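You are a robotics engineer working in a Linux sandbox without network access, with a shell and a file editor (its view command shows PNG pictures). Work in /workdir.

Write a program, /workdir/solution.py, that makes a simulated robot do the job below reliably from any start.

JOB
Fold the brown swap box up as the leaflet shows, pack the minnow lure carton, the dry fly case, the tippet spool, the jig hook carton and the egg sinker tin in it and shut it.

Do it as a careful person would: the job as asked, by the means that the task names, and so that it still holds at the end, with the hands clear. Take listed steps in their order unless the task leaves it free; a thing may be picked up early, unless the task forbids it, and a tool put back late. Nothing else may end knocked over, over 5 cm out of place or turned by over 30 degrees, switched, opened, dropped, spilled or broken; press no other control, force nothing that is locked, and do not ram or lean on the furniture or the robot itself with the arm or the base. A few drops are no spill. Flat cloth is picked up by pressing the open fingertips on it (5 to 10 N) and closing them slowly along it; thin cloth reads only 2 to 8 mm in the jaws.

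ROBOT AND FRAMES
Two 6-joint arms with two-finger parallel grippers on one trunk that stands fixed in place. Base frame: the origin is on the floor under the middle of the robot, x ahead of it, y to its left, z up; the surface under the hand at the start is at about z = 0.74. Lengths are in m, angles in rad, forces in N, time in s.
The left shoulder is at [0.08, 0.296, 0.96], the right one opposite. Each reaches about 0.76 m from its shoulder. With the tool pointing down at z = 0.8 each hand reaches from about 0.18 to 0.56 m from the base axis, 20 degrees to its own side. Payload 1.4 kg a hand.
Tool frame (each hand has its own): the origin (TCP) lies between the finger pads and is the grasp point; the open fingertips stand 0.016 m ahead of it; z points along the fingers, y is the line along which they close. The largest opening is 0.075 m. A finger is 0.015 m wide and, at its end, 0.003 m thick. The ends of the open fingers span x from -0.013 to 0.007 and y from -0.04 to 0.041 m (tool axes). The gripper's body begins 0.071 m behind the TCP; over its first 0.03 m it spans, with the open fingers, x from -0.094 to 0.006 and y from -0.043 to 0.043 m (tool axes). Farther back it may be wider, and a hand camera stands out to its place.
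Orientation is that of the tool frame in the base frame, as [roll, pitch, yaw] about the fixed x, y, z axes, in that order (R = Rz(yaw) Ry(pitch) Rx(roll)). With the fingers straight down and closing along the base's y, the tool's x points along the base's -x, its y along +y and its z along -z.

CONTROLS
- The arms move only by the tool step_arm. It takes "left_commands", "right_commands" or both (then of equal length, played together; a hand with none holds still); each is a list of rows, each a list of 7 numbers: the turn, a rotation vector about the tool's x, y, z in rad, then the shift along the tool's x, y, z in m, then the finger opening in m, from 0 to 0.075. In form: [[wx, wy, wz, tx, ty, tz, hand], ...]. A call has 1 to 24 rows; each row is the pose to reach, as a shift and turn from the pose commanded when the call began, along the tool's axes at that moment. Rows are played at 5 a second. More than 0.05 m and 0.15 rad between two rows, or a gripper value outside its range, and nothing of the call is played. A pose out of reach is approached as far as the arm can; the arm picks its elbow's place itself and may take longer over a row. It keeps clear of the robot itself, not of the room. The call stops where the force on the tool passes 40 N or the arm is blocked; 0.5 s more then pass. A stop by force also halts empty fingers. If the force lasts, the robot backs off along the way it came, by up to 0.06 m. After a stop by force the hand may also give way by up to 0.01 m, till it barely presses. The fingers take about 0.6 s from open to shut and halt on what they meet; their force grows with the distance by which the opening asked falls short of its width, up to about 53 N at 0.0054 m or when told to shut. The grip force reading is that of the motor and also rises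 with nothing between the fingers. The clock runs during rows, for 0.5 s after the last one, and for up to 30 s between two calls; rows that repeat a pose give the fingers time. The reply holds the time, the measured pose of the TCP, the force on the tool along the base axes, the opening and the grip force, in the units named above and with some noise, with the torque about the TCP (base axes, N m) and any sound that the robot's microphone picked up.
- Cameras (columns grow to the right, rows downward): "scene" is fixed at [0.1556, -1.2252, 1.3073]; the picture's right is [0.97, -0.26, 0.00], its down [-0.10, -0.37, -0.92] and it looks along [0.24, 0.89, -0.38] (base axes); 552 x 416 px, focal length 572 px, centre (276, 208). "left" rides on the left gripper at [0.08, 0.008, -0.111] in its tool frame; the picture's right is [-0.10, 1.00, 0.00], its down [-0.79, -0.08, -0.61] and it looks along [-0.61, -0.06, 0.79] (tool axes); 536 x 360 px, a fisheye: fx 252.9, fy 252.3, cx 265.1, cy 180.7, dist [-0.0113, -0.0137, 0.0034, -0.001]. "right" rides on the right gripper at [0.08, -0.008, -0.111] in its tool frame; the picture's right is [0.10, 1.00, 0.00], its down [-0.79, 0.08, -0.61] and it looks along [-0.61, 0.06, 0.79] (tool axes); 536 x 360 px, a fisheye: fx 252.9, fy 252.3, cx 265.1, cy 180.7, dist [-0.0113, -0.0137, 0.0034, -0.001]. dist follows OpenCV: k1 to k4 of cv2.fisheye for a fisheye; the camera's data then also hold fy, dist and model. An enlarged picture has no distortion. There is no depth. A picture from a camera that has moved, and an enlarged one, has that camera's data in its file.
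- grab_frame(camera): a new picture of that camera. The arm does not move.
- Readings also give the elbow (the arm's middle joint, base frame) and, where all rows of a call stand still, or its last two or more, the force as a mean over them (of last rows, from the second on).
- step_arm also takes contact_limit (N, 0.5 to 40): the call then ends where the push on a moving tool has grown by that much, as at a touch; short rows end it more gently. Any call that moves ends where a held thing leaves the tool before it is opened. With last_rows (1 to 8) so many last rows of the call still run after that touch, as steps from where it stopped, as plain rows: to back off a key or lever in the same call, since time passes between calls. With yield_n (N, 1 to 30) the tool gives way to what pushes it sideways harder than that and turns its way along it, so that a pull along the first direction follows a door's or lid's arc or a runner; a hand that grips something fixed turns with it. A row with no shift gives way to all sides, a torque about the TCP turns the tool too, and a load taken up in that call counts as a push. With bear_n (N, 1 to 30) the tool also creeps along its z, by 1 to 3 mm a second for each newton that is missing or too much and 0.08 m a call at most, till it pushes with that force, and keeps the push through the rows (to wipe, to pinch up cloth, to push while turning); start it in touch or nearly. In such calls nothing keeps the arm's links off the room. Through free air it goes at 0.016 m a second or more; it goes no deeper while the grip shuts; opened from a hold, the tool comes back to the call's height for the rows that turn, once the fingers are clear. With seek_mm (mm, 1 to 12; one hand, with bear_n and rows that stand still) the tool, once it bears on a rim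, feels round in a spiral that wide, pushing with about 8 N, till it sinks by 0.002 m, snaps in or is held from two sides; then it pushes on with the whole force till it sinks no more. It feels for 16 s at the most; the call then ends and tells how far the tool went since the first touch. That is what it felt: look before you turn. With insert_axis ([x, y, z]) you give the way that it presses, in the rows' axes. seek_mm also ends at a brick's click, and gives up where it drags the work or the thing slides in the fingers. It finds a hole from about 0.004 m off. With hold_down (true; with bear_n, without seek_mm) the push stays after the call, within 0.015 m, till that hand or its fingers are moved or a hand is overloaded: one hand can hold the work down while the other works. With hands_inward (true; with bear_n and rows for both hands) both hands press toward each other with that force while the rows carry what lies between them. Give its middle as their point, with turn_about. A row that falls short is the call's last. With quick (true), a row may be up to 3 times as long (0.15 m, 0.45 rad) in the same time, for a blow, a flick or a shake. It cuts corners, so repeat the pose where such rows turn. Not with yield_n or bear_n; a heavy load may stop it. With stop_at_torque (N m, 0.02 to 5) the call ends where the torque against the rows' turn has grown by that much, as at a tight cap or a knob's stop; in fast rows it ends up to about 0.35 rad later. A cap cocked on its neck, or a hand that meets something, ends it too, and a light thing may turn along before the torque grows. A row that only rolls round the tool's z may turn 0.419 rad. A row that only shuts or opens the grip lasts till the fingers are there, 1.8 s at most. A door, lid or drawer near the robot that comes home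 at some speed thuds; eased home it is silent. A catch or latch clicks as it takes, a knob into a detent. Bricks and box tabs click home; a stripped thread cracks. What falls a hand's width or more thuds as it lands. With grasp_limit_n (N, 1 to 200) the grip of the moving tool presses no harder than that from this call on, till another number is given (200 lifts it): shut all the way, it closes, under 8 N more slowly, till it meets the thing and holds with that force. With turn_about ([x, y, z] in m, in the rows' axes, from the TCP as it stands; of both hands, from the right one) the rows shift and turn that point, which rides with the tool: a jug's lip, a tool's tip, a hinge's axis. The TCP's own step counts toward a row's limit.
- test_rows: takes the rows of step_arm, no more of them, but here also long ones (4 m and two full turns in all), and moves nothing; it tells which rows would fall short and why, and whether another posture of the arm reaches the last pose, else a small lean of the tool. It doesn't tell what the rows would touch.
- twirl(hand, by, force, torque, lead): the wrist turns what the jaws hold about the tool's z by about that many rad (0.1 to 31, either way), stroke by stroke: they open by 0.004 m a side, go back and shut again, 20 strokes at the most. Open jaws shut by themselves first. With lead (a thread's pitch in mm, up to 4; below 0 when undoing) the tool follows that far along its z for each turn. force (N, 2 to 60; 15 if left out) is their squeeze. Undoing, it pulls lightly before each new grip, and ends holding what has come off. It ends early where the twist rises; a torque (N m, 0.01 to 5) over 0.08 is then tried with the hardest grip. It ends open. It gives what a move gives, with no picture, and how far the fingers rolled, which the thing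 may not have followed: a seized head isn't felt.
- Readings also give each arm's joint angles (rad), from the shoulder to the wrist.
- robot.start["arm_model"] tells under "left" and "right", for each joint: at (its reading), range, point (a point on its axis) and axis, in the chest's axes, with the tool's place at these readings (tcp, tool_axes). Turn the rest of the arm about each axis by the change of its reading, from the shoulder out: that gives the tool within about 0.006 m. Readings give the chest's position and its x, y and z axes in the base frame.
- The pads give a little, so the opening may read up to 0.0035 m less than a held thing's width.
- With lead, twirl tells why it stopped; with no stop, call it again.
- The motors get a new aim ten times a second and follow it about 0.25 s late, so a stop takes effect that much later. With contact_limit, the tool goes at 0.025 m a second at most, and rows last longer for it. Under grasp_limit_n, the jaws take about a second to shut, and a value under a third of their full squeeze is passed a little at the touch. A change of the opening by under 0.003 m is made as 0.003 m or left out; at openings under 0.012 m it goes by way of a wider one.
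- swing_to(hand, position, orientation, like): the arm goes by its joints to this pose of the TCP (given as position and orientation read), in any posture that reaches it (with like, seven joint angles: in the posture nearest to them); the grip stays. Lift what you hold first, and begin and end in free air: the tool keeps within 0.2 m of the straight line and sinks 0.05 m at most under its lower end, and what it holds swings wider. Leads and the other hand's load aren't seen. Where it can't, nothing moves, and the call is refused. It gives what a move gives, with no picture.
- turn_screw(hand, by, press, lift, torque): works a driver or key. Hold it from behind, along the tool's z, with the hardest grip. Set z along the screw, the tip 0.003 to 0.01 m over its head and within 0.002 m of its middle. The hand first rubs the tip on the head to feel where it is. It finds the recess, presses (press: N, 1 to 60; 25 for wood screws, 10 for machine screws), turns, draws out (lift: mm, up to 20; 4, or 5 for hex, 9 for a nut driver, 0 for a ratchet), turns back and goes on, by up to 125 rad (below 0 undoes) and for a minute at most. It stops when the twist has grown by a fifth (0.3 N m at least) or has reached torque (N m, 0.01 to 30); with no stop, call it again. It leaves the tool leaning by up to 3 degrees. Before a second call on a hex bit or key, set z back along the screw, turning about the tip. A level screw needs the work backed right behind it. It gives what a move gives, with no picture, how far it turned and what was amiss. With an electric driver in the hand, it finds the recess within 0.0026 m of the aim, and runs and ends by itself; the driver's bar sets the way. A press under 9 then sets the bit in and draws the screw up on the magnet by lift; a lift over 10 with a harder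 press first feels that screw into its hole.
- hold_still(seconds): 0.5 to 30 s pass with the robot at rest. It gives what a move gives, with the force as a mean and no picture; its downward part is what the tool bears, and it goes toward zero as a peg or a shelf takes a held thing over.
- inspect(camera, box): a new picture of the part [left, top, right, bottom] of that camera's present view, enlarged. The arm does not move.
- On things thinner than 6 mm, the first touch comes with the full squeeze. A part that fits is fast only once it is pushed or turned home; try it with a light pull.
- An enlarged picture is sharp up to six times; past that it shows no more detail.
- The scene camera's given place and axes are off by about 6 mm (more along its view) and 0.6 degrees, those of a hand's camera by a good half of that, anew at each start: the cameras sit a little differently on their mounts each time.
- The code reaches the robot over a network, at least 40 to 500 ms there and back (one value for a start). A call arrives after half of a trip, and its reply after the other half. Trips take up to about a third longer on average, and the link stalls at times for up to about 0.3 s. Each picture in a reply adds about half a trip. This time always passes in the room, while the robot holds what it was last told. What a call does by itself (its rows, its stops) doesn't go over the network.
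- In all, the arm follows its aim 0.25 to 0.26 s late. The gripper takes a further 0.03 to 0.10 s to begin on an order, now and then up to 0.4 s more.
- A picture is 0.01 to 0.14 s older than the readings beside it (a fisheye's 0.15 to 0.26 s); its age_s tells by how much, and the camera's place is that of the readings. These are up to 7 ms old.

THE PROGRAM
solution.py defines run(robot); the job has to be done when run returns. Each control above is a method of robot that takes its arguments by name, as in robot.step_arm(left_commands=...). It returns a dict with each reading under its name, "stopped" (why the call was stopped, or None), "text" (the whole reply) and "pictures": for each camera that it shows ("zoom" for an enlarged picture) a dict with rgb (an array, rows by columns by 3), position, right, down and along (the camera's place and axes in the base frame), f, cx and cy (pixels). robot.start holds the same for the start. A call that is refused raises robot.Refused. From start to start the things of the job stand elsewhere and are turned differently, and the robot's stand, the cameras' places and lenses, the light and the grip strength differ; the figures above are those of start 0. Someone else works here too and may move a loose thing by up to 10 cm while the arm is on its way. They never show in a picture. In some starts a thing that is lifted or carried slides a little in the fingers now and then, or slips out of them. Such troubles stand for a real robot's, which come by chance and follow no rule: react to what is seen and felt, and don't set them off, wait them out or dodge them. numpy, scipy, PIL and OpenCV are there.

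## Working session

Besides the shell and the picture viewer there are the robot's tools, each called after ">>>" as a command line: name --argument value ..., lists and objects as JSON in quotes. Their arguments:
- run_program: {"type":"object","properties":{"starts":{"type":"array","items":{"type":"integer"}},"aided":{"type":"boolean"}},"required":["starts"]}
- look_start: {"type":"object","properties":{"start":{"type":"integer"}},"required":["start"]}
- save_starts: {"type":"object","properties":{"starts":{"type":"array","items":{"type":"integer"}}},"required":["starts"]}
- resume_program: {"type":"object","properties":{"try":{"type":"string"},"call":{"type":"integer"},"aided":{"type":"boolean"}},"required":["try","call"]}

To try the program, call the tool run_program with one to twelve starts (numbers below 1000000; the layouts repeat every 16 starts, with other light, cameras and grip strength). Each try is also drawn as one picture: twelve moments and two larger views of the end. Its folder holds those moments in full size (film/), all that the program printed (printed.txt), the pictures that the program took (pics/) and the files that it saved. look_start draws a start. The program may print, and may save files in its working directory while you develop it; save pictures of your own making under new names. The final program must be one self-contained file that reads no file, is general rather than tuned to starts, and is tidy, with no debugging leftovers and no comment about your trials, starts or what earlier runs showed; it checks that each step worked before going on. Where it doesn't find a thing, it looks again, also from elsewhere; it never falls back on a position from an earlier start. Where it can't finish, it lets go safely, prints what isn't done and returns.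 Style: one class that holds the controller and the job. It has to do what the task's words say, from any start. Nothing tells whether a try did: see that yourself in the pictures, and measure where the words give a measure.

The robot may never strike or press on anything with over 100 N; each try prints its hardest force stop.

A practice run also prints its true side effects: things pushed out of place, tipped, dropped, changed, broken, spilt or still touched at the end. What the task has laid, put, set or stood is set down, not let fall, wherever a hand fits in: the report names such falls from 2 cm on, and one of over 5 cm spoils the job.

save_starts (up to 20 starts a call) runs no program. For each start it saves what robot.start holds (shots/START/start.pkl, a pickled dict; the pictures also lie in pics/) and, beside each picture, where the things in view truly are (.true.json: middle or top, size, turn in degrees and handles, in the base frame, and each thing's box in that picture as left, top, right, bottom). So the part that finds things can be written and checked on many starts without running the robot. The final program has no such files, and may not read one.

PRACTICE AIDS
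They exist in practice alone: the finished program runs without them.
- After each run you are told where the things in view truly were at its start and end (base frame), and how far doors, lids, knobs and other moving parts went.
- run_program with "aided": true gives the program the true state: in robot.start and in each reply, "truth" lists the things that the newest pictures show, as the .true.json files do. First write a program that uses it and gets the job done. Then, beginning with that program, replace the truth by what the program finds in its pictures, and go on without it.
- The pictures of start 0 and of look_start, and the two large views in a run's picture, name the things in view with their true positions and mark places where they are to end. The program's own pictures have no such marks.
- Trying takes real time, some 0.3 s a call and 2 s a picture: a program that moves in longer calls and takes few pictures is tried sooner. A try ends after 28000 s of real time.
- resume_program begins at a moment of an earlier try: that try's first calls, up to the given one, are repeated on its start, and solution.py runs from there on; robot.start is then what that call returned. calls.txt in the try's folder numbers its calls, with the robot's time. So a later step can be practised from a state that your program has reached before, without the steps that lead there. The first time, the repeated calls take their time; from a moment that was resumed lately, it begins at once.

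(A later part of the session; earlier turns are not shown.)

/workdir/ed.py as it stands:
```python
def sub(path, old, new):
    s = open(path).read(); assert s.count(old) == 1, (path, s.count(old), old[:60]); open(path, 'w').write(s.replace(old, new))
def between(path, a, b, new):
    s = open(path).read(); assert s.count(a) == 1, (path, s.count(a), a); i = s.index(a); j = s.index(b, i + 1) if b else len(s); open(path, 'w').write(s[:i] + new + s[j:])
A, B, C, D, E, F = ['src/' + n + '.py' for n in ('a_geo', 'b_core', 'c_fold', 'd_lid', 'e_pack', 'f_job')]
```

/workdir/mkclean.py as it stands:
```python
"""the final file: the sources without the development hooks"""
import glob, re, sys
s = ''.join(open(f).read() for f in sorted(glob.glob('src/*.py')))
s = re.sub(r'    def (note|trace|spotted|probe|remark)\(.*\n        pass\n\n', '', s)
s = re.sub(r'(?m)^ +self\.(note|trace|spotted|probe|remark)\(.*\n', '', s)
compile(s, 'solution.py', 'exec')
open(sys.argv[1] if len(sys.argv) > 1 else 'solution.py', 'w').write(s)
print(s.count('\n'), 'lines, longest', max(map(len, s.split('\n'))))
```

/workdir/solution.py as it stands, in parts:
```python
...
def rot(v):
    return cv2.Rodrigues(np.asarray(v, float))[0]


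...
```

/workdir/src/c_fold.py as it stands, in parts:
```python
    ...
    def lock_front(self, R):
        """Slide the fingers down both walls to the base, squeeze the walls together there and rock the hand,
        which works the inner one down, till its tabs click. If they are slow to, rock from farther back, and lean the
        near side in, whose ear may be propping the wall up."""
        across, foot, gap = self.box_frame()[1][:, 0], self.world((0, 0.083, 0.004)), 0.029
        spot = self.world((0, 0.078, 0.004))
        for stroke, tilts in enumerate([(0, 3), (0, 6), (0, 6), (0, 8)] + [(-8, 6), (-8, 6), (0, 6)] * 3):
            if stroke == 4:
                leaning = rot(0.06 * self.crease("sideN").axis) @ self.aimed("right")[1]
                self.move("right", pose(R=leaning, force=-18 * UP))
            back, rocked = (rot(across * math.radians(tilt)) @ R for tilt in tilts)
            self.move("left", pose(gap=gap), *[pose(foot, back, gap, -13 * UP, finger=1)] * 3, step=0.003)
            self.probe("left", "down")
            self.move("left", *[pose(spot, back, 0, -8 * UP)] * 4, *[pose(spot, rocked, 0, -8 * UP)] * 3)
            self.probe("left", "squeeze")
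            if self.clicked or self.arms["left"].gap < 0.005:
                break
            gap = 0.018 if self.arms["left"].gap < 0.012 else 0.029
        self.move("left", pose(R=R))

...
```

>>> resume_program --try "079_start500014" --call 523 --aided true

```text
start 500014: the program ran to its end; ended at 1131 s after 112 calls; force stops 0; side effects: none; picture: runs/084_start500014/film.png
truly, at the start (base frame, m): brown swap box middle [0.45, -0.29, 0.741], turned -180.0 degrees; minnow lure carton middle [0.566, 0.007, 0.76], turned -100.0 degrees; brown swap box inside top [0.45, -0.292, 0.743], turned -180.0 degrees; dry fly case middle [0.488, 0.06, 0.757], turned -100.0 degrees; tippet spool middle [0.401, -0.023, 0.757], turned 109.0 degrees; jig hook carton middle [0.473, -0.031, 0.757], turned -100.0 degrees; egg sinker tin middle [0.313, 0.052, 0.755], turned 3.0 degrees; brown swap box right front ear middle [0.327, -0.185, 0.741], turned to -0.0 degrees (shut 90.0, open 0.0); brown swap box right side middle [0.327, -0.29, 0.741], turned to 0.0 degrees (shut 90.0, open 0.0); brown swap box front wall middle [0.45, -0.187, 0.741], turned to -0.0 degrees (shut 90.0, open 0.0); brown swap box wall top middle [0.45, -0.162, 0.741], turned to -0.0 degrees (shut 90.0, open 0.0); brown swap box inner wall middle [0.45, -0.138, 0.741], turned to 0.0 degrees (shut 90.0, open 0.0); swap goods board middle [0.462, 0.024, 0.744], turned -100.0 degrees; brown swap box right back ear middle [0.327, -0.393, 0.741], turned to 0.0 degrees (shut 90.0, open 0.0); brown swap box back wall middle [0.45, -0.394, 0.741], turned to -0.0 degrees (shut 90.0, open 0.0); brown swap box left front ear middle [0.573, -0.185, 0.741], turned to -0.0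 degrees (shut 90.0, open 0.0)
truly, at the end (base frame, m): brown swap box middle [0.4, -0.211, 0.742], turned 177.0 degrees; minnow lure carton middle [0.566, 0.007, 0.76], turned -100.0 degrees; brown swap box inside top [0.4, -0.213, 0.743], turned 177.0 degrees; dry fly case middle [0.488, 0.06, 0.757], turned -100.0 degrees; tippet spool middle [0.401, -0.023, 0.757], turned 109.0 degrees; jig hook carton middle [0.473, -0.031, 0.757], turned -100.0 degrees; egg sinker tin middle [0.313, 0.052, 0.755], turned 3.0 degrees; brown swap box wall top middle [0.404, -0.133, 0.785], turned to 76.7 degrees (shut 90.0, open 0.0); brown swap box inner wall middle [0.404, -0.136, 0.765], turned to 102.1 degrees (shut 90.0, open 0.0); brown swap box front wall middle [0.404, -0.129, 0.763], turned to 89.5 degrees (shut 90.0, open 0.0); brown swap box right front ear middle [0.33, -0.129, 0.763], turned to 89.6 degrees (shut 90.0, open 0.0); brown swap box left front ear middle [0.479, -0.137, 0.764], turned to 89.5 degrees (shut 90.0, open 0.0); brown swap box right side middle [0.298, -0.206, 0.763], turned to 88.9 degrees (shut 90.0, open 0.0); brown swap box left side middle [0.502, -0.216, 0.763], turned to 88.7 degrees (shut 90.0, open 0.0); brown swap box right back ear middle [0.319, -0.286, 0.763], turned to 87.1 degrees (shut 90.0, open 0.0); swap goods board middle [0.462, 0.024, 0.744], turned -100.0 degrees
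truly, parts that move: brown swap box right front ear turns from 90 (shut) to 0 (open) degrees: -0 at the start, -0 to 94.5 on the way, 89.6 at the end; brown swap box right side turns from 90 (shut) to 0 (open) degrees: 0 at the start, 0 to 90.2 on the way, 88.9 at the end; brown swap box front wall turns from 90 (shut) to 0 (open) degrees: -0 at the start, -0 to 90.7 on the way, 89.5 at the end; brown swap box wall top turns from 90 (shut) to 0 (open) degrees: -0 at the start, -0 to 79.1 on the way, 76.7 at the end; brown swap box inner wall turns from 90 (shut) to 0 (open) degrees: 0 at the start, 0 to 117.6 on the way, 102.1 at the end; brown swap box right back ear turns from 90 (shut) to 0 (open) degrees: 0 at the start, 0 to 87.1 on the way, 87.1 at the end; brown swap box back wall turns from 90 (shut) to 0 (open) degrees: -0 at the start, -0 to 0.2 on the way, -0 at the end; brown swap box left front ear turns from 90 (shut) to 0 (open) degrees: -0 at the start, -0 to 91.1 on the way, 89.5 at the end
```

```bash
cd /workdir; d=$(ls -td runs/* | head -1); echo $d; tail -n +17 $d/log.txt | cut -c1-170
```

```text
runs/084_start500014
# 545 squeeze left t 996.0 tip [-2.5 77.7 24.4] miss [-2.4 -0.2  4.4] [ 1.6 -1.  -1.2] F [ 4.2 -9.5  3.3] gap 0.0101 grip 56.1
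     squeeze front 90.2 top 59.2 inner 117.5 sideN 88.8 sideF 88.1
  look 0554 0.92 lead 57  d 2 1 0 at 399 -208 -2 front 51/53 inner 65/66 fearN 94/87
  look 0558 0.94 342/371 285/297  d 1 -0 0 at 400 -208 -2 fearN 94/87
  > 560 [-2. 49. 41.] miss [-2.  2. -5.] ff [-0.1 -4.  -6. ] gap 0.0409 1.1
  > 561 [-2. 49. 42.] miss [-1.  2. -4.] ff [-0.2 -3.8 -5.3] gap 0.0409 0.9
  > 562 [-2. 49. 41.] miss [-2.  2. -5.] ff [-0.3 -3.7 -4.9] gap 0.0409 1.1
  > 563 [-2. 49. 41.] miss [-2.  2. -5.] ff [-0.4 -3.5 -4.2] gap 0.0409 0.7
  > 564 [-2. 48. 41.] miss [-2.  2. -5.] ff [-0.5 -3.3 -3.6] gap 0.0409 1.1
  > 565 [-2. 48. 41.] miss [-2.  2. -5.] ff [-0.7 -3.1 -2.9] gap 0.0409 0.8
  > 566 [-2. 48. 42.] miss [-1.  2. -4.] ff [-0.8 -2.8 -2.2] gap 0.0409 1.2
  > 567 [-2. 49. 41.] miss [-2.  2. -5.] ff [-0.1 -4.  -6. ] gap 0.0409 0.8
  > 568 [-2. 49. 41.] miss [-2.  2. -5.] ff [-0.2 -4.  -5.5] gap 0.0409 0.7
  > 569 [-2. 49. 40.] miss [-2.  2. -5.] ff [-0.1 -4.  -6. ] gap 0.0409 0.6
  > 570 [-1. 47. 40.] miss [-1.  1. -1.] ff [-0.2 -4.  -5.5] gap 0.0412 1.6
  > 571 [-2. 48. 36.] miss [-2.  1.  1.] ff [-0.1 -4.  -6.5] gap 0.0386 3.4
# 572 STOP stopped in row 1 (left hand): the held thing left the tool; the commanded pose is now the 
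  remark sync left True
  remark sync right True
  > 575 [-0. 49. 34.] miss [0. 0. 0.] ff [ 0.1 -4.  -7.2] gap 0.0361 2.8
# 576 STOP stopped in row 2 (left hand): the held thing left the tool; the commanded pose is now the 
  remark sync left True
  remark sync right True
  > 579 [-4. 50. 20.] miss [0. 0. 0.] ff [ 0.2 -3.  -5.9] gap 0.0328 1.5
  > 580 [-4. 55. 16.] miss [-3. -1. -6.] ff [ 0.2 -2.  -4.6] gap 0.0274 0.6
# 581 down left t 1045.3 tip [-6.9 67.4  2.8] miss [-6.9 -0.9 -1.2] [-0.6  1.7 -0.2] F [-3.2  5.8 14.1] gap 0.0274 grip 0.5
# 582 squeeze left t 1047.4 tip [-6.1 74.4  4.1] miss [-6.2 -3.4  0.1] [-0.5  1.5 -0.9] F [-3.7  6.7 10.6] gap 0.0087 grip 55.2
     squeeze front 90.6 top 71.5 inner 108.8 sideN 88.0 sideF 88.2
# 584 down left t 1049.7 tip [-6.8 78.6  4. ] miss [-6.6  4.8  0. ] [ 1.1  1.  -0.5] F [ 3.3 -3.7 13.2] gap 0.0176 grip 0.0
# 585 squeeze left t 1052.1 tip [-4.3 73.7  4.4] miss [-4.4 -4.1  0.3] [-1.4  1.9 -0.4] F [-5.3 10.6  8.2] gap 0.0098 grip 55.1
     squeeze front 90.7 top 71.5 inner 108.7 sideN 88.0 sideF 88.3
# 587 down left t 1054.4 tip [-5.4 77.8  3.5] miss [-5.2  4.  -0.5] [ 1.   1.1 -0.9] F [ 2.8 -3.4 12.4] gap 0.0182 grip 0.1
# 588 squeeze left t 1056.7 tip [-4.3 73.3  3.9] miss [-4.4 -4.5 -0.1] [-1.7  1.8 -0.7] F [-5.1 12.4  7.8] gap 0.0095 grip 54.8
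     squeeze front 90.6 top 72.2 inner 108.0 sideN 88.0 sideF 88.3
# 590 down left t 1059.0 tip [-5.8 76.3  3.2] miss [-5.7  2.4 -0.8] [ 0.2  1.1 -0.3] F [ 1.6 -4.6 12.8] gap 0.0185 grip 0.0
# 591 squeeze left t 1061.4 tip [-3.7 72.8  5.4] miss [  0.3 -11.3   7.4] [-3.2  1.6 -0.6] F [ 2.   2.  10.7] gap 0.0104 grip 54.3
     squeeze front 90.7 top 71.1 inner 109.1 sideN 88.0 sideF 88.3
# 594 down left t 1065.6 tip [-5.4 73.4  2.5] miss [-5.4 -0.6 -2.7] [ 0.6  0.5 -0.9] F [ 2.6 -5.6 10.4] gap 0.0182 grip 1.6
# 595 squeeze left t 1068.2 tip [-4.5 74.7  3.7] miss [-4.6 -3.2 -0.3] [-2.1  2.8  1. ] F [-2.9  6.4  7.8] gap 0.0095 grip 55.3
     squeeze front 90.6 top 75.1 inner 105.2 sideN 89.9 sideF 88.5
# 597 down left t 1071.1 tip [-5.6 76.   2.3] miss [-5.5  2.1 -2.9] [ 0.9  0.5 -1.1] F [ 0.5 -2.4 12.2] gap 0.0188 grip 1.8
# 598 squeeze left t 1073.7 tip [-4.1 74.7  4.1] miss [-4.2 -3.2  0.1] [-2.3  2.9  1. ] F [1.2 4.7 9.4] gap 0.0095 grip 54.7
     squeeze front 90.7 top 77.0 inner 103.4 sideN 89.6 sideF 88.6
# 600 down left t 1075.9 tip [-4.5 79.8  3.4] miss [-4.2  5.9 -0.6] [ 1.   1.2 -0.4] F [-0.8  1.2 11.4] gap 0.0185 grip 0.0
# 601 squeeze left t 1078.3 tip [-2.8 74.9  4.6] miss [-2.9 -3.   0.6] [-1.8  1.8  0.7] F [-3.8 11.2  9.8] gap 0.0095 grip 54.6
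     squeeze front 90.7 top 77.0 inner 103.5 sideN 89.6 sideF 88.6
# 603 down left t 1081.2 tip [-4.2 75.5  2.2] miss [-4.1  1.6 -3. ] [ 1.   0.5 -0.8] F [ 2.1 -5.3 10.3] gap 0.0179 grip 1.4
# 604 squeeze left t 1083.8 tip [-2.3 75.3  4.3] miss [-2.4 -2.6  0.2] [-2.4  2.6  1.2] F [-1.8  5.8  6.6] gap 0.0092 grip 54.4
     squeeze front 90.6 top 77.4 inner 103.1 sideN 89.3 sideF 88.6
# 606 down left t 1086.6 tip [-3.8 76.2  2.6] miss [-3.7  2.2 -2.6] [ 1.   0.3 -0.6] F [ 1.6 -2.6 10.6] gap 0.0185 grip 1.9
# 607 squeeze left t 1089.2 tip [-2.1 76.   3.8] miss [-2.2 -2.  -0.2] [-2.5  2.4  1.3] F [-2.9  8.8  7.7] gap 0.0092 grip 54.4
     squeeze front 90.6 top 78.2 inner 102.3 sideN 89.0 sideF 88.6
# 609 down left t 1091.5 tip [-3.3 79.1  3.3] miss [-3.1  5.2 -0.7] [0.5 1.4 0. ] F [ 1.7 -3.5 11.9] gap 0.0182 grip 0.1
# 610 squeeze left t 1093.8 tip [-2.8 75.5  4.3] miss [-2.8 -2.5  0.2] [-2.   1.8  0.9] F [-2.3  9.8  9.8] gap 0.0092 grip 54.7
     squeeze front 90.6 top 78.6 inner 101.9 sideN 89.0 sideF 88.7
# 612 down left t 1096.7 tip [-3.9 77.   2.1] miss [-3.8  3.  -3.1] [ 1.1  0.6 -0.7] F [ 3.6 -5.1 11.8] gap 0.0188 grip 2.0
# 613 squeeze left t 1099.3 tip [-2.5 76.1  3.6] miss [-2.5 -1.9 -0.4] [-2.3  2.5  1.4] F [-1.7  9.4  9.9] gap 0.0101 grip 55.1
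     squeeze front 90.7 top 78.2 inner 101.6 sideN 88.8 sideF 88.6
# 615 down left t 1102.1 tip [-2.4 77.6  2.6] miss [-2.2  3.5 -2.7] [ 0.8  0.2 -0.5] F [ 2.5 -3.8 12.7] gap 0.0185 grip 2.5
# 616 TEXT ['heard: click, click']
# 616 squeeze left t 1104.7 tip [-0.7 76.5  4.3] miss [-0.7 -1.4  0.2] [-2.2  2.6  1.4] F [1.5 4.4 9.2] gap 0.0095 grip 54.7
     squeeze front 90.7 top 79.1 inner 101.4 sideN 88.6 sideF 88.7
  look 0629 0.91 383/444 418/434  d 8 -2 -1 at 408 -210 -3 
     end front 89.5 top 76.7 inner 102.1 sideN 88.9 sideF 88.7
clicked True
```

```bash
cd /workdir && cat > /tmp/e.py <<'E'
from ed import *
sub(C, '''            if stroke == 4:
                leaning = rot(0.06 *''', '''            if stroke in (4, 7, 10):
                leaning = rot(0.05 *''')
E
PYTHONPATH=. python3 /tmp/e.py; python3 mkclean.py; mkdir -p bak/src_085; cp src/*.py bak/src_085/; cp solution.py bak/solution_085.py; diff bak/solution_074.py solution.py | head -150; awk 'length>120' solution.py | wc -l; wc -l solution.py; python3 -m pyflakes solution.py
```

```text
2400 lines, longest 120
1121,1122c1121,1122
<         def attempt(place, angles, panels=None):
<             self.x, self.P, count = x.copy(), P.copy(), vec(0, 0)
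---
>         def attempt(place, angles, panels=None, play=0.002):
>             self.x, self.P, counts = x.copy(), P.copy(), []
1128,1130c1128,1130
<                 self.loosen(0.002, 1)
<                 count += self.fit_box(view, 0.5 if panels is None else 0.3, panels=panels, coarse=coarse)
<             angles = vec(*map(self.angle, ranges))
---
>                 self.loosen(play if view.camera in HANDS else 0.002, 1)
>                 counts.append(self.fit_box(view, 0.5 if panels is None else 0.3, panels=panels, coarse=coarse))
>             angles, (agree, count) = vec(*map(self.angle, ranges)), sum(counts)
1132c1132,1133
<             return SimpleNamespace(x=self.x, P=self.P, angles=angles, share=count[0] / max(count[1], 60), score=score)
---
>             return SimpleNamespace(x=self.x, P=self.P, start=place, angles=angles, share=agree / max(count, 60),
>                                    score=score, poor=counts[-1][0] < 0.8 * counts[-1][1])
1145a1147,1151
>         if best.poor and views[-1].camera in HANDS:
>             coarse = True
>             looser = attempt(best.start, best.angles, play=0.008)
>             if looser.score > best.score + 12 and not looser.poor:
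>                 best = looser
1158c1164
<         """Bring the estimate up to date from the scene camera and some hands' cameras; for one or two creases that have
---
>         """Bring the estimate up to date from the scene camera and some hands' cameras; for a few creases that have
1486c1492
<         if self.follow("right", poses[4:-5], 13, lost=0.025):
---
>         if self.follow("right", poses[4:-5], 13, lost=0.02):
1492c1498
<             self.look("right", **{name: (15, 85, 92)})
---
>             self.look("right", **{name: (0, 85, 92)})
1654c1660
<             spot = vec(0, np.interp(bend, (50, 100), (0.157, 0.16)), 0)
---
>             spot = vec(0, np.interp(bend, (50, 100), (0.155, 0.16)), 0)
1665,1667c1671,1674
<             held, turn = over(bent), rot(crease.axis * math.radians(angle - 90))
<             tip = crease.point + turn @ (held.p - back * held.R[:, 2] - crease.point)
<             return pose(tip, turn @ held.R, held.gap + 0.012 * (force == 0), force * crease.onward(angle), finger=-1)
---
>             held, turn = over(bent), crease.axis * math.radians(angle - 90)
>             R = rot(0.4 * turn) @ held.R
>             tip = crease.point + rot(turn) @ (held.p - crease.point) - back * R[:, 2]
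>             return pose(tip, R, held.gap + 0.012 * (force == 0), force * crease.onward(angle), finger=-1)
1685c1692,1694
<         poses = self.approach("left", self.roll_paths)
---
>         """Turn the front wall's upper part over the ears, and lock it. A hand that stays too high rests on the edge
>         of the unbent wall, and is taken away before it slips off."""
>         poses, ahead = self.approach("left", self.roll_paths), self.box_frame()[1][:, 1]
1688,1689c1697,1716
<         self.follow("left", poses[13:-2], limit=14, guided=self.box_frame()[1][:, 1])
<         return poses[-2].R
---
>         for part, lag in ((poses[13:15], 0.008), (poses[15:17], 0.012), (poses[17:-2], 0.021)):
>             self.follow("left", part, limit=14, guided=ahead)
>             if self.miss("left")[2] > lag:
>                 break
>         else:
>             self.lock_front(poses[-2].R)
>         doubled = 0.005 < self.arms["left"].gap < 0.025
>         self.lift_off("left", 0.03)
>         if not self.clicked:
>             self.review_front(doubled)
> 
>     def review_front(self, doubled):
>         """See how a front wall stands that did not lock. Unless both of its plies were gripped, it has sprung back."""
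>         self.relax(5, "sideF")
>         self.oversee("left", self.crease("front").point, 0.12)
>         if doubled:
>             self.expect("top", 52, 1)
>             self.look("left", front=(10, 55, 92), inner=(20, 65, 130))
>         else:
>             self.look("left", front=(10, 46, 60), top=(0, 10, 56), inner=(0, 3, 70))
1693c1720,1721
<         which works the inner one down, till its tabs click."""
---
>         which works the inner one down, till its tabs click. If they are slow to, rock from farther back, and lean the
>         near side in, whose ear may be propping the wall up."""
1695,1698c1723,1730
<         for tilt in (3, 6, 6, 8, 4, 8, 6, 8, 4, 8, 6, 8):
<             self.move("left", pose(gap=gap), *[pose(foot, R, gap, -13 * UP, finger=1)] * 3, step=0.008)
<             spot, rocked = self.world((0, 0.078, 0.004)), rot(across * math.radians(tilt)) @ R
<             self.move("left", *[pose(spot, R, 0, -8 * UP)] * 4, *[pose(spot, rocked, 0, -8 * UP)] * 3)
---
>         spot = self.world((0, 0.078, 0.004))
>         for stroke, tilts in enumerate([(0, 3), (0, 6), (0, 6), (0, 8)] + [(-8, 6), (-8, 6), (0, 6)] * 3):
>             if stroke in (4, 7, 10):
>                 leaning = rot(0.05 * self.crease("sideN").axis) @ self.aimed("right")[1]
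>                 self.move("right", pose(R=leaning, force=-18 * UP))
>             back, rocked = (rot(across * math.radians(tilt)) @ R for tilt in tilts)
>             self.move("left", pose(gap=gap), *[pose(foot, back, gap, -13 * UP, finger=1)] * 3, step=0.003)
>             self.move("left", *[pose(spot, back, 0, -8 * UP)] * 4, *[pose(spot, rocked, 0, -8 * UP)] * 3)
1703d1734
<         self.lift_off("left", 0.03)
1717,1723c1748,1750
<                 continue
<             self.make_room(self.roll_paths)
<             self.lock_front(self.roll_front())
<             if not self.clicked:
<                 self.expect("top", 52, 1)
<                 self.relax(5, "sideF")
<                 self.look("left", front=(10, 55, 92), inner=(-50, 65, 130))
---
>             else:
>                 self.make_room(self.roll_paths)
>                 self.roll_front()
0
2400 solution.py
python3.13: No module named pyflakes
```

>>> run_program --starts '[640000,640001,640002,640003,640004,640005,640007,640009,640010,640013,640014,640015]'

```text
start 640000: the program ran to its end; ended at 1422 s after 754 calls; force stops 0; side effects: none; picture: runs/085_start640000/film.png
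truly, at the start (base frame, m): brown swap box middle [0.45, -0.14, 0.741], turned -180.0 degrees; minnow lure carton middle [0.56, 0.167, 0.76], turned -90.0 degrees; brown swap box inside top [0.45, -0.142, 0.743], turned -180.0 degrees; dry fly case middle [0.475, 0.208, 0.757], turned -90.0 degrees; tippet spool middle [0.34, 0.192, 0.757], turned 95.0 degrees; jig hook carton middle [0.474, 0.116, 0.757], turned -90.0 degrees; egg sinker tin middle [0.4, 0.103, 0.758], turned 77.0 degrees; brown swap box right side middle [0.327, -0.14, 0.741], turned to 0.0 degrees (shut 90.0, open 0.0); brown swap box right front ear middle [0.327, -0.035, 0.741], turned to -0.0 degrees (shut 90.0, open 0.0); swap goods board middle [0.455, 0.168, 0.744], turned -90.0 degrees; brown swap box right back ear middle [0.327, -0.243, 0.741], turned to 0.0 degrees (shut 90.0, open 0.0); brown swap box front wall middle [0.45, -0.037, 0.741], turned to -0.0 degrees (shut 90.0, open 0.0); brown swap box wall top middle [0.45, -0.012, 0.741], turned to -0.0 degrees (shut 90.0, open 0.0); brown swap box inner wall middle [0.45, 0.012, 0.741], turned to 0.0 degrees (shut 90.0, open 0.0); brown swap box back wall middle [0.45, -0.244, 0.741], turned to -0.0 degrees (shut 90.0, open 0.0); brown swap box right lid wing middle [0.337, -0.344, 0.741], turned to 0.0 degrees (shut 90.0, open 0.0)
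truly, at the end (base frame, m): brown swap box middle [0.415, -0.093, 0.741], turned 180.0 degrees; brown swap box inside top [0.415, -0.095, 0.743], turned 180.0 degrees; brown swap box right back ear middle [0.338, -0.171, 0.763], turned to 89.3 degrees (shut 90.0, open 0.0); swap goods board middle [0.455, 0.168, 0.744], turned -90.0 degrees; brown swap box back wall middle [0.415, -0.176, 0.763], turned to 87.0 degrees (shut 90.0, open 0.0); brown swap box right lid wing middle [0.318, -0.097, 0.768], turned to 87.5 degrees (shut 90.0, open 0.0); brown swap box lid middle [0.415, -0.1, 0.784], turned to 93.0 degrees (shut 90.0, open 0.0); brown swap box right side middle [0.314, -0.093, 0.763], turned to 89.8 degrees (shut 90.0, open 0.0)
truly, parts that move: brown swap box right side turns from 90 (shut) to 0 (open) degrees: 0 at the start, 0 to 141.2 on the way, 89.8 at the end; brown swap box right front ear turns from 90 (shut) to 0 (open) degrees: -0 at the start, -14.3 to 156.5 on the way, 89.5 at the end; brown swap box right back ear turns from 90 (shut) to 0 (open) degrees: 0 at the start, -14.3 to 151.3 on the way, 89.3 at the end; brown swap box front wall turns from 90 (shut) to 0 (open) degrees: -0 at the start, -0.8 to 91.1 on the way, 89.3 at the end; brown swap box wall top turns from 90 (shut) to 0 (open) degrees: -0 at the start, -0 to 97.3 on the way, 83.4 at the end; brown swap box inner wall turns from 90 (shut) to 0 (open) degrees: 0 at the start, 0 to 107.5 on the way, 95.6 at the end; brown swap box back wall turns from 90 (shut) to 0 (open) degrees: -0 at the start, -0 to 90.6 on the way, 87 at the end; brown swap box right lid wing turns from 90 (shut) to 0 (open) degrees: 0 at the start, -0.2 to 146.8 on the way, 87.5 at the end
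The box is folded, packed and shut.

start 640001: the program ran to its end; ended at 1944 s after 968 calls; force stops 0; side effects: none; picture: runs/085_start640001/film.png
truly, at the start (base frame, m): brown swap box middle [0.5, -0.24, 0.741], turned -180.0 degrees; minnow lure carton middle [0.605, 0.08, 0.76], turned -90.0 degrees; brown swap box inside top [0.5, -0.242, 0.743], turned -180.0 degrees; dry fly case middle [0.52, 0.12, 0.757], turned -90.0 degrees; tippet spool middle [0.373, 0.18, 0.756], turned 121.0 degrees; jig hook carton middle [0.52, 0.028, 0.757], turned -90.0 degrees; egg sinker tin middle [0.409, 0.077, 0.758], turned -174.0 degrees; brown swap box right front ear middle [0.377, -0.135, 0.741], turned to -0.0 degrees (shut 90.0, open 0.0); brown swap box right side middle [0.377, -0.24, 0.741], turned to 0.0 degrees (shut 90.0, open 0.0); brown swap box wall top middle [0.5, -0.112, 0.741], turned to -0.0 degrees (shut 90.0, open 0.0); brown swap box inner wall middle [0.5, -0.088, 0.741], turned to 0.0 degrees (shut 90.0, open 0.0); brown swap box front wall middle [0.5, -0.137, 0.741], turned to -0.0 degrees (shut 90.0, open 0.0); brown swap box right back ear middle [0.377, -0.343, 0.741], turned to 0.0 degrees (shut 90.0, open 0.0); swap goods board middle [0.5, 0.08, 0.744], turned -90.0 degrees; brown swap box back wall middle [0.5, -0.344, 0.741], turned to -0.0 degrees (shut 90.0, open 0.0)
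truly, at the end (base frame, m): brown swap box middle [0.387, -0.169, 0.741], turned 173.0 degrees; brown swap box inside top [0.387, -0.171, 0.743], turned 173.0 degrees; brown swap box back wall middle [0.376, -0.251, 0.763], turned to 87.0 degrees (shut 90.0, open 0.0); brown swap box right back ear middle [0.3, -0.237, 0.763], turned to 89.3 degrees (shut 90.0, open 0.0); brown swap box lid middle [0.386, -0.176, 0.785], turned to 92.8 degrees (shut 90.0, open 0.0); brown swap box right lid wing middle [0.289, -0.161, 0.768], turned to 87.7 degrees (shut 90.0, open 0.0); brown swap box right side middle [0.286, -0.156, 0.763], turned to 90.1 degrees (shut 90.0, open 0.0); brown swap box left side middle [0.488, -0.182, 0.763], turned to 89.1 degrees (shut 90.0, open 0.0); brown swap box wall top middle [0.397, -0.091, 0.785], turned to 82.0 degrees (shut 90.0, open 0.0); brown swap box lid flap middle [0.396, -0.099, 0.768], turned to 86.6 degrees (shut 90.0, open 0.0); brown swap box inner wall middle [0.397, -0.095, 0.764], turned to 97.0 degrees (shut 90.0, open 0.0); brown swap box front wall middle [0.397, -0.088, 0.763], turned to 89.4 degrees (shut 90.0, open 0.0)
truly, parts that move: brown swap box right front ear turns from 90 (shut) to 0 (open) degrees: -0 at the start, -8.7 to 154.8 on the way, 89.6 at the end; brown swap box right side turns from 90 (shut) to 0 (open) degrees: 0 at the start, 0 to 138.5 on the way, 90.1 at the end; brown swap box wall top turns from 90 (shut) to 0 (open) degrees: -0 at the start, -0 to 98.6 on the way, 82 at the end; brown swap box inner wall turns from 90 (shut) to 0 (open) degrees: 0 at the start, 0 to 107.6 on the way, 97 at the end; brown swap box front wall turns from 90 (shut) to 0 (open) degrees: -0 at the start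, -1 to 90.9 on the way, 89.4 at the end; brown swap box right back ear turns from 90 (shut) to 0 (open) degrees: 0 at the start, -8.7 to 155.7 on the way, 89.3 at the end; brown swap box back wall turns from 90 (shut) to 0 (open) degrees: -0 at the start, -0 to 90.7 on the way, 87 at the end; brown swap box left side turns from 90 (shut) to 0 (open) degrees: 0 at the start, 0 to 145.5 on the way, 89.1 at the end
The box is folded, packed and shut.

start 640002: the program ran to its end; ended at 1487 s after 757 calls; force stops 0; side effects: none; picture: runs/085_start640002/film.png
truly, at the start (base frame, m): brown swap box middle [0.35, -0.09, 0.741], turned -180.0 degrees; minnow lure carton middle [0.469, 0.232, 0.76], turned -86.0 degrees; brown swap box inside top [0.35, -0.092, 0.743], turned -180.0 degrees; dry fly case middle [0.382, 0.267, 0.757], turned -86.0 degrees; tippet spool middle [0.298, 0.292, 0.757], turned 106.0 degrees; jig hook carton middle [0.388, 0.175, 0.757], turned -86.0 degrees; egg sinker tin middle [0.462, 0.125, 0.755], turned -76.0 degrees; brown swap box right front ear middle [0.227, 0.015, 0.741], turned to -0.0 degrees (shut 90.0, open 0.0); brown swap box right side middle [0.227, -0.09, 0.741], turned to 0.0 degrees (shut 90.0, open 0.0); brown swap box front wall middle [0.35, 0.013, 0.741], turned to -0.0 degrees (shut 90.0, open 0.0); brown swap box wall top middle [0.35, 0.038, 0.741], turned to -0.0 degrees (shut 90.0, open 0.0); brown swap box inner wall middle [0.35, 0.062, 0.741], turned to 0.0 degrees (shut 90.0, open 0.0); swap goods board middle [0.364, 0.225, 0.744], turned -86.0 degrees; brown swap box right back ear middle [0.227, -0.193, 0.741], turned to 0.0 degrees (shut 90.0, open 0.0); brown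 swap box back wall middle [0.35, -0.194, 0.741], turned to -0.0 degrees (shut 90.0, open 0.0); brown swap box left front ear middle [0.473, 0.015, 0.741], turned to -0.0 degrees (shut 90.0, open 0.0)
truly, at the end (base frame, m): brown swap box middle [0.406, -0.109, 0.741], turned 179.0 degrees; brown swap box inside top [0.406, -0.111, 0.743], turned 179.0 degrees; swap goods board middle [0.364, 0.225, 0.744], turned -86.0 degrees; brown swap box right back ear middle [0.328, -0.186, 0.763], turned to 89.4 degrees (shut 90.0, open 0.0); brown swap box back wall middle [0.405, -0.192, 0.763], turned to 87.0 degrees (shut 90.0, open 0.0); brown swap box right lid wing middle [0.309, -0.112, 0.768], turned to 87.8 degrees (shut 90.0, open 0.0); brown swap box lid middle [0.406, -0.116, 0.785], turned to 92.8 degrees (shut 90.0, open 0.0); brown swap box right side middle [0.305, -0.108, 0.763], turned to 90.8 degrees (shut 90.0, open 0.0)
truly, parts that move: brown swap box right front ear turns from 90 (shut) to 0 (open) degrees: -0 at the start, -9.5 to 159.5 on the way, 89.6 at the end; brown swap box right side turns from 90 (shut) to 0 (open) degrees: 0 at the start, 0 to 138.9 on the way, 90.8 at the end; brown swap box front wall turns from 90 (shut) to 0 (open) degrees: -0 at the start, -0.8 to 91.2 on the way, 89.4 at the end; brown swap box wall top turns from 90 (shut) to 0 (open) degrees: -0 at the start, -0 to 98.2 on the way, 82.2 at the end; brown swap box inner wall turns from 90 (shut) to 0 (open) degrees: 0 at the start, 0 to 108.4 on the way, 96.8 at the end; brown swap box right back ear turns from 90 (shut) to 0 (open) degrees: 0 at the start, -9.5 to 154.9 on the way, 89.4 at the end; brown swap box back wall turns from 90 (shut) to 0 (open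) degrees: -0 at the start, -0 to 90.7 on the way, 87 at the end; brown swap box left front ear turns from 90 (shut) to 0 (open) degrees: -0 at the start, -21.7 to 148.1 on the way, 89.5 at the end
The box is folded, packed and shut.

start 640003: the program ran to its end; ended at 1400 s after 731 calls; force stops 0; side effects: none; picture: runs/085_start640003/film.png
truly, at the start (base frame, m): brown swap box middle [0.45, -0.19, 0.741], turned -180.0 degrees; minnow lure carton middle [0.561, 0.119, 0.76], turned -93.0 degrees; brown swap box inside top [0.45, -0.192, 0.743], turned -180.0 degrees; dry fly case middle [0.478, 0.162, 0.757], turned -93.0 degrees; tippet spool middle [0.322, 0.183, 0.757], turned 52.0 degrees; jig hook carton middle [0.473, 0.071, 0.757], turned -93.0 degrees; egg sinker tin middle [0.357, 0.037, 0.758], turned 130.0 degrees; brown swap box right front ear middle [0.327, -0.085, 0.741], turned to -0.0 degrees (shut 90.0, open 0.0); brown swap box right side middle [0.327, -0.19, 0.741], turned to 0.0 degrees (shut 90.0, open 0.0); brown swap box front wall middle [0.45, -0.087, 0.741], turned to -0.0 degrees (shut 90.0, open 0.0); brown swap box wall top middle [0.45, -0.062, 0.741], turned to -0.0 degrees (shut 90.0, open 0.0); brown swap box inner wall middle [0.45, -0.038, 0.741], turned to 0.0 degrees (shut 90.0, open 0.0); brown swap box right back ear middle [0.327, -0.293, 0.741], turned to 0.0 degrees (shut 90.0, open 0.0); brown swap box back wall middle [0.45, -0.294, 0.741], turned to -0.0 degrees (shut 90.0, open 0.0); brown swap box left front ear middle [0.573, -0.085, 0.741], turned to -0.0 degrees (shut 90.0, open 0.0); brown swap box left side middle [0.573, -0.19, 0.741], turned to 0.0 degrees (shut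 90.0, open 0.0)
truly, at the end (base frame, m): brown swap box middle [0.393, -0.197, 0.741], turned 162.0 degrees; brown swap box inside top [0.392, -0.199, 0.743], turned 162.0 degrees; brown swap box back wall middle [0.367, -0.276, 0.763], turned to 87.0 degrees (shut 90.0, open 0.0); brown swap box right back ear middle [0.295, -0.247, 0.763], turned to 89.3 degrees (shut 90.0, open 0.0); brown swap box lid middle [0.391, -0.204, 0.784], turned to 93.1 degrees (shut 90.0, open 0.0); brown swap box right lid wing middle [0.299, -0.171, 0.768], turned to 87.5 degrees (shut 90.0, open 0.0); brown swap box left lid wing middle [0.484, -0.232, 0.768], turned to 88.1 degrees (shut 90.0, open 0.0); brown swap box right side middle [0.297, -0.165, 0.763], turned to 89.7 degrees (shut 90.0, open 0.0); brown swap box left side middle [0.49, -0.229, 0.763], turned to 89.1 degrees (shut 90.0, open 0.0); swap goods board middle [0.456, 0.123, 0.744], turned -93.0 degrees; brown swap box wall top middle [0.418, -0.123, 0.785], turned to 79.2 degrees (shut 90.0, open 0.0); brown swap box lid flap middle [0.415, -0.13, 0.767], turned to 86.4 degrees (shut 90.0, open 0.0); brown swap box inner wall middle [0.416, -0.126, 0.765], turned to 99.7 degrees (shut 90.0, open 0.0); brown swap box front wall middle [0.419, -0.119, 0.763], turned to 89.4 degrees (shut 90.0, open 0.0); brown swap box right front ear middle [0.347, -0.099, 0.763], turned to 89.6 degrees (shut 90.0, open 0.0)
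truly, parts that move: brown swap box right front ear turns from 90 (shut) to 0 (open) degrees: -0 at the start, -10.5 to 158.9 on the way, 89.6 at the end; brown swap box right side turns from 90 (shut) to 0 (open) degrees: 0 at the start, 0 to 139.4 on the way, 89.7 at the end; brown swap box front wall turns from 90 (shut) to 0 (open) degrees: -0 at the start, -0.8 to 91.1 on the way, 89.4 at the end; brown swap box wall top turns from 90 (shut) to 0 (open) degrees: -0 at the start, -0 to 96 on the way, 79.2 at the end; brown swap box inner wall turns from 90 (shut) to 0 (open) degrees: 0 at the start, 0 to 108.5 on the way, 99.7 at the end; brown swap box right back ear turns from 90 (shut) to 0 (open) degrees: 0 at the start, -10.5 to 153.6 on the way, 89.3 at the end; brown swap box back wall turns from 90 (shut) to 0 (open) degrees: -0 at the start, -0.6 to 90.7 on the way, 87 at the end; brown swap box left front ear turns from 90 (shut) to 0 (open) degrees: -0 at the start, -23.4 to 159.6 on the way, 89.5 at the end
The box is folded, packed and shut.

start 640004: the program ran to its end; ended at 1287 s after 719 calls; force stops 0; side effects: none; picture: runs/085_start640004/film.png
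truly, at the start (base frame, m): brown swap box middle [0.4, -0.14, 0.741], turned -180.0 degrees; minnow lure carton middle [0.5, 0.17, 0.76], turned -94.0 degrees; brown swap box inside top [0.4, -0.142, 0.743], turned -180.0 degrees; dry fly case middle [0.418, 0.216, 0.757], turned -94.0 degrees; tippet spool middle [0.35, 0.228, 0.757], turned -174.0 degrees; jig hook carton middle [0.411, 0.124, 0.757], turned -94.0 degrees; egg sinker tin middle [0.244, 0.084, 0.755], turned -80.0 degrees; brown swap box right side middle [0.277, -0.14, 0.741], turned to 0.0 degrees (shut 90.0, open 0.0); brown swap box right front ear middle [0.277, -0.035, 0.741], turned to -0.0 degrees (shut 90.0, open 0.0); brown swap box front wall middle [0.4, -0.037, 0.741], turned to -0.0 degrees (shut 90.0, open 0.0); brown swap box right back ear middle [0.277, -0.243, 0.741], turned to 0.0 degrees (shut 90.0, open 0.0); brown swap box wall top middle [0.4, -0.012, 0.741], turned to -0.0 degrees (shut 90.0, open 0.0); brown swap box inner wall middle [0.4, 0.012, 0.741], turned to 0.0 degrees (shut 90.0, open 0.0); brown swap box back wall middle [0.4, -0.244, 0.741], turned to -0.0 degrees (shut 90.0, open 0.0); swap goods board middle [0.395, 0.177, 0.744], turned -94.0 degrees; brown swap box left side middle [0.523, -0.14, 0.741], turned to 0.0 degrees (shut 90.0, open 0.0)
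truly, at the end (base frame, m): brown swap box middle [0.41, -0.089, 0.741], turned -178.0 degrees; brown swap box inside top [0.411, -0.091, 0.743], turned -178.0 degrees; swap goods board middle [0.395, 0.178, 0.744], turned -94.0 degrees; brown swap box right back ear middle [0.336, -0.17, 0.763], turned to 89.3 degrees (shut 90.0, open 0.0); brown swap box back wall middle [0.413, -0.172, 0.763], turned to 87.0 degrees (shut 90.0, open 0.0); brown swap box right lid wing middle [0.313, -0.097, 0.768], turned to 87.5 degrees (shut 90.0, open 0.0); brown swap box lid middle [0.411, -0.096, 0.785], turned to 92.9 degrees (shut 90.0, open 0.0); brown swap box right side middle [0.309, -0.093, 0.763], turned to 89.8 degrees (shut 90.0, open 0.0)
truly, parts that move: brown swap box right side turns from 90 (shut) to 0 (open) degrees: 0 at the start, 0 to 141 on the way, 89.8 at the end; brown swap box right front ear turns from 90 (shut) to 0 (open) degrees: -0 at the start, -13.9 to 153.8 on the way, 89.5 at the end; brown swap box front wall turns from 90 (shut) to 0 (open) degrees: -0 at the start, -0.7 to 90.9 on the way, 89.3 at the end; brown swap box right back ear turns from 90 (shut) to 0 (open) degrees: 0 at the start, -13.8 to 151.2 on the way, 89.3 at the end; brown swap box wall top turns from 90 (shut) to 0 (open) degrees: -0 at the start, -0 to 97.4 on the way, 83.2 at the end; brown swap box inner wall turns from 90 (shut) to 0 (open) degrees: 0 at the start, 0 to 106.8 on the way, 95.8 at the end; brown swap box back wall turns from 90 (shut) to 0 (open) degrees: -0 at the start, -0.1 to 90.6 on the way, 87 at the end; brown swap box left side turns from 90 (shut) to 0 (open) degrees: 0 at the start, 0 to 145.5 on the way, 88.8 at the end
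The box is folded, packed and shut.

start 640005: the program ran to its end; ended at 1427 s after 780 calls; force stops 0; side effects: none; picture: runs/085_start640005/film.png
truly, at the start (base frame, m): brown swap box middle [0.5, -0.14, 0.741], turned -180.0 degrees; minnow lure carton middle [0.618, 0.172, 0.76], turned -89.0 degrees; brown swap box inside top [0.5, -0.142, 0.743], turned -180.0 degrees; dry fly case middle [0.532, 0.21, 0.757], turned -89.0 degrees; tippet spool middle [0.403, 0.249, 0.757], turned -157.0 degrees; jig hook carton middle [0.534, 0.118, 0.757], turned -89.0 degrees; egg sinker tin middle [0.433, 0.094, 0.758], turned 47.0 degrees; brown swap box right side middle [0.377, -0.14, 0.741], turned to 0.0 degrees (shut 90.0, open 0.0); brown swap box right front ear middle [0.377, -0.035, 0.741], turned to -0.0 degrees (shut 90.0, open 0.0); brown swap box right back ear middle [0.377, -0.243, 0.741], turned to 0.0 degrees (shut 90.0, open 0.0); brown swap box front wall middle [0.5, -0.037, 0.741], turned to -0.0 degrees (shut 90.0, open 0.0); brown swap box wall top middle [0.5, -0.012, 0.741], turned to -0.0 degrees (shut 90.0, open 0.0); brown swap box back wall middle [0.5, -0.244, 0.741], turned to -0.0 degrees (shut 90.0, open 0.0); brown swap box inner wall middle [0.5, 0.012, 0.741], turned to 0.0 degrees (shut 90.0, open 0.0); brown swap box right lid wing middle [0.387, -0.344, 0.741], turned to 0.0 degrees (shut 90.0, open 0.0); brown swap box lid middle [0.5, -0.342, 0.741], turned to 0.0 degrees (shut 90.0, open 0.0)
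truly, at the end (base frame, m): brown swap box middle [0.427, -0.083, 0.741], turned -180.0 degrees; brown swap box inside top [0.427, -0.084, 0.743], turned -180.0 degrees; brown swap box right back ear middle [0.351, -0.161, 0.763], turned to 89.4 degrees (shut 90.0, open 0.0); brown swap box back wall middle [0.428, -0.165, 0.763], turned to 87.0 degrees (shut 90.0, open 0.0); swap goods board middle [0.513, 0.17, 0.744], turned -89.0 degrees; brown swap box right lid wing middle [0.33, -0.087, 0.768], turned to 87.6 degrees (shut 90.0, open 0.0); brown swap box lid middle [0.427, -0.09, 0.785], turned to 92.9 degrees (shut 90.0, open 0.0); brown swap box right side middle [0.326, -0.083, 0.763], turned to 90.2 degrees (shut 90.0, open 0.0)
truly, parts that move: brown swap box right side turns from 90 (shut) to 0 (open) degrees: 0 at the start, 0 to 138.7 on the way, 90.2 at the end; brown swap box right front ear turns from 90 (shut) to 0 (open) degrees: -0 at the start, -9.1 to 160.3 on the way, 89.6 at the end; brown swap box right back ear turns from 90 (shut) to 0 (open) degrees: 0 at the start, -9.1 to 157.3 on the way, 89.4 at the end; brown swap box front wall turns from 90 (shut) to 0 (open) degrees: -0 at the start, -0.7 to 91.1 on the way, 89.4 at the end; brown swap box wall top turns from 90 (shut) to 0 (open) degrees: -0 at the start, -0 to 97.7 on the way, 83 at the end; brown swap box back wall turns from 90 (shut) to 0 (open) degrees: -0 at the start, -0 to 90.8 on the way, 87 at the end; brown swap box inner wall turns from 90 (shut) to 0 (open) degrees: 0 at the start, 0 to 106.9 on the way, 95.9 at the end; brown swap box right lid wing turns from 90 (shut) to 0 (open) degrees: 0 at the start, 0 to 146.8 on the way, 87.6 at the end
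The box is folded, packed and shut.

start 640007: the program ran to its end; ended at 1634 s after 896 calls; force stops 1, the hardest at 40 N; side effects: none; picture: runs/085_start640007/film.png
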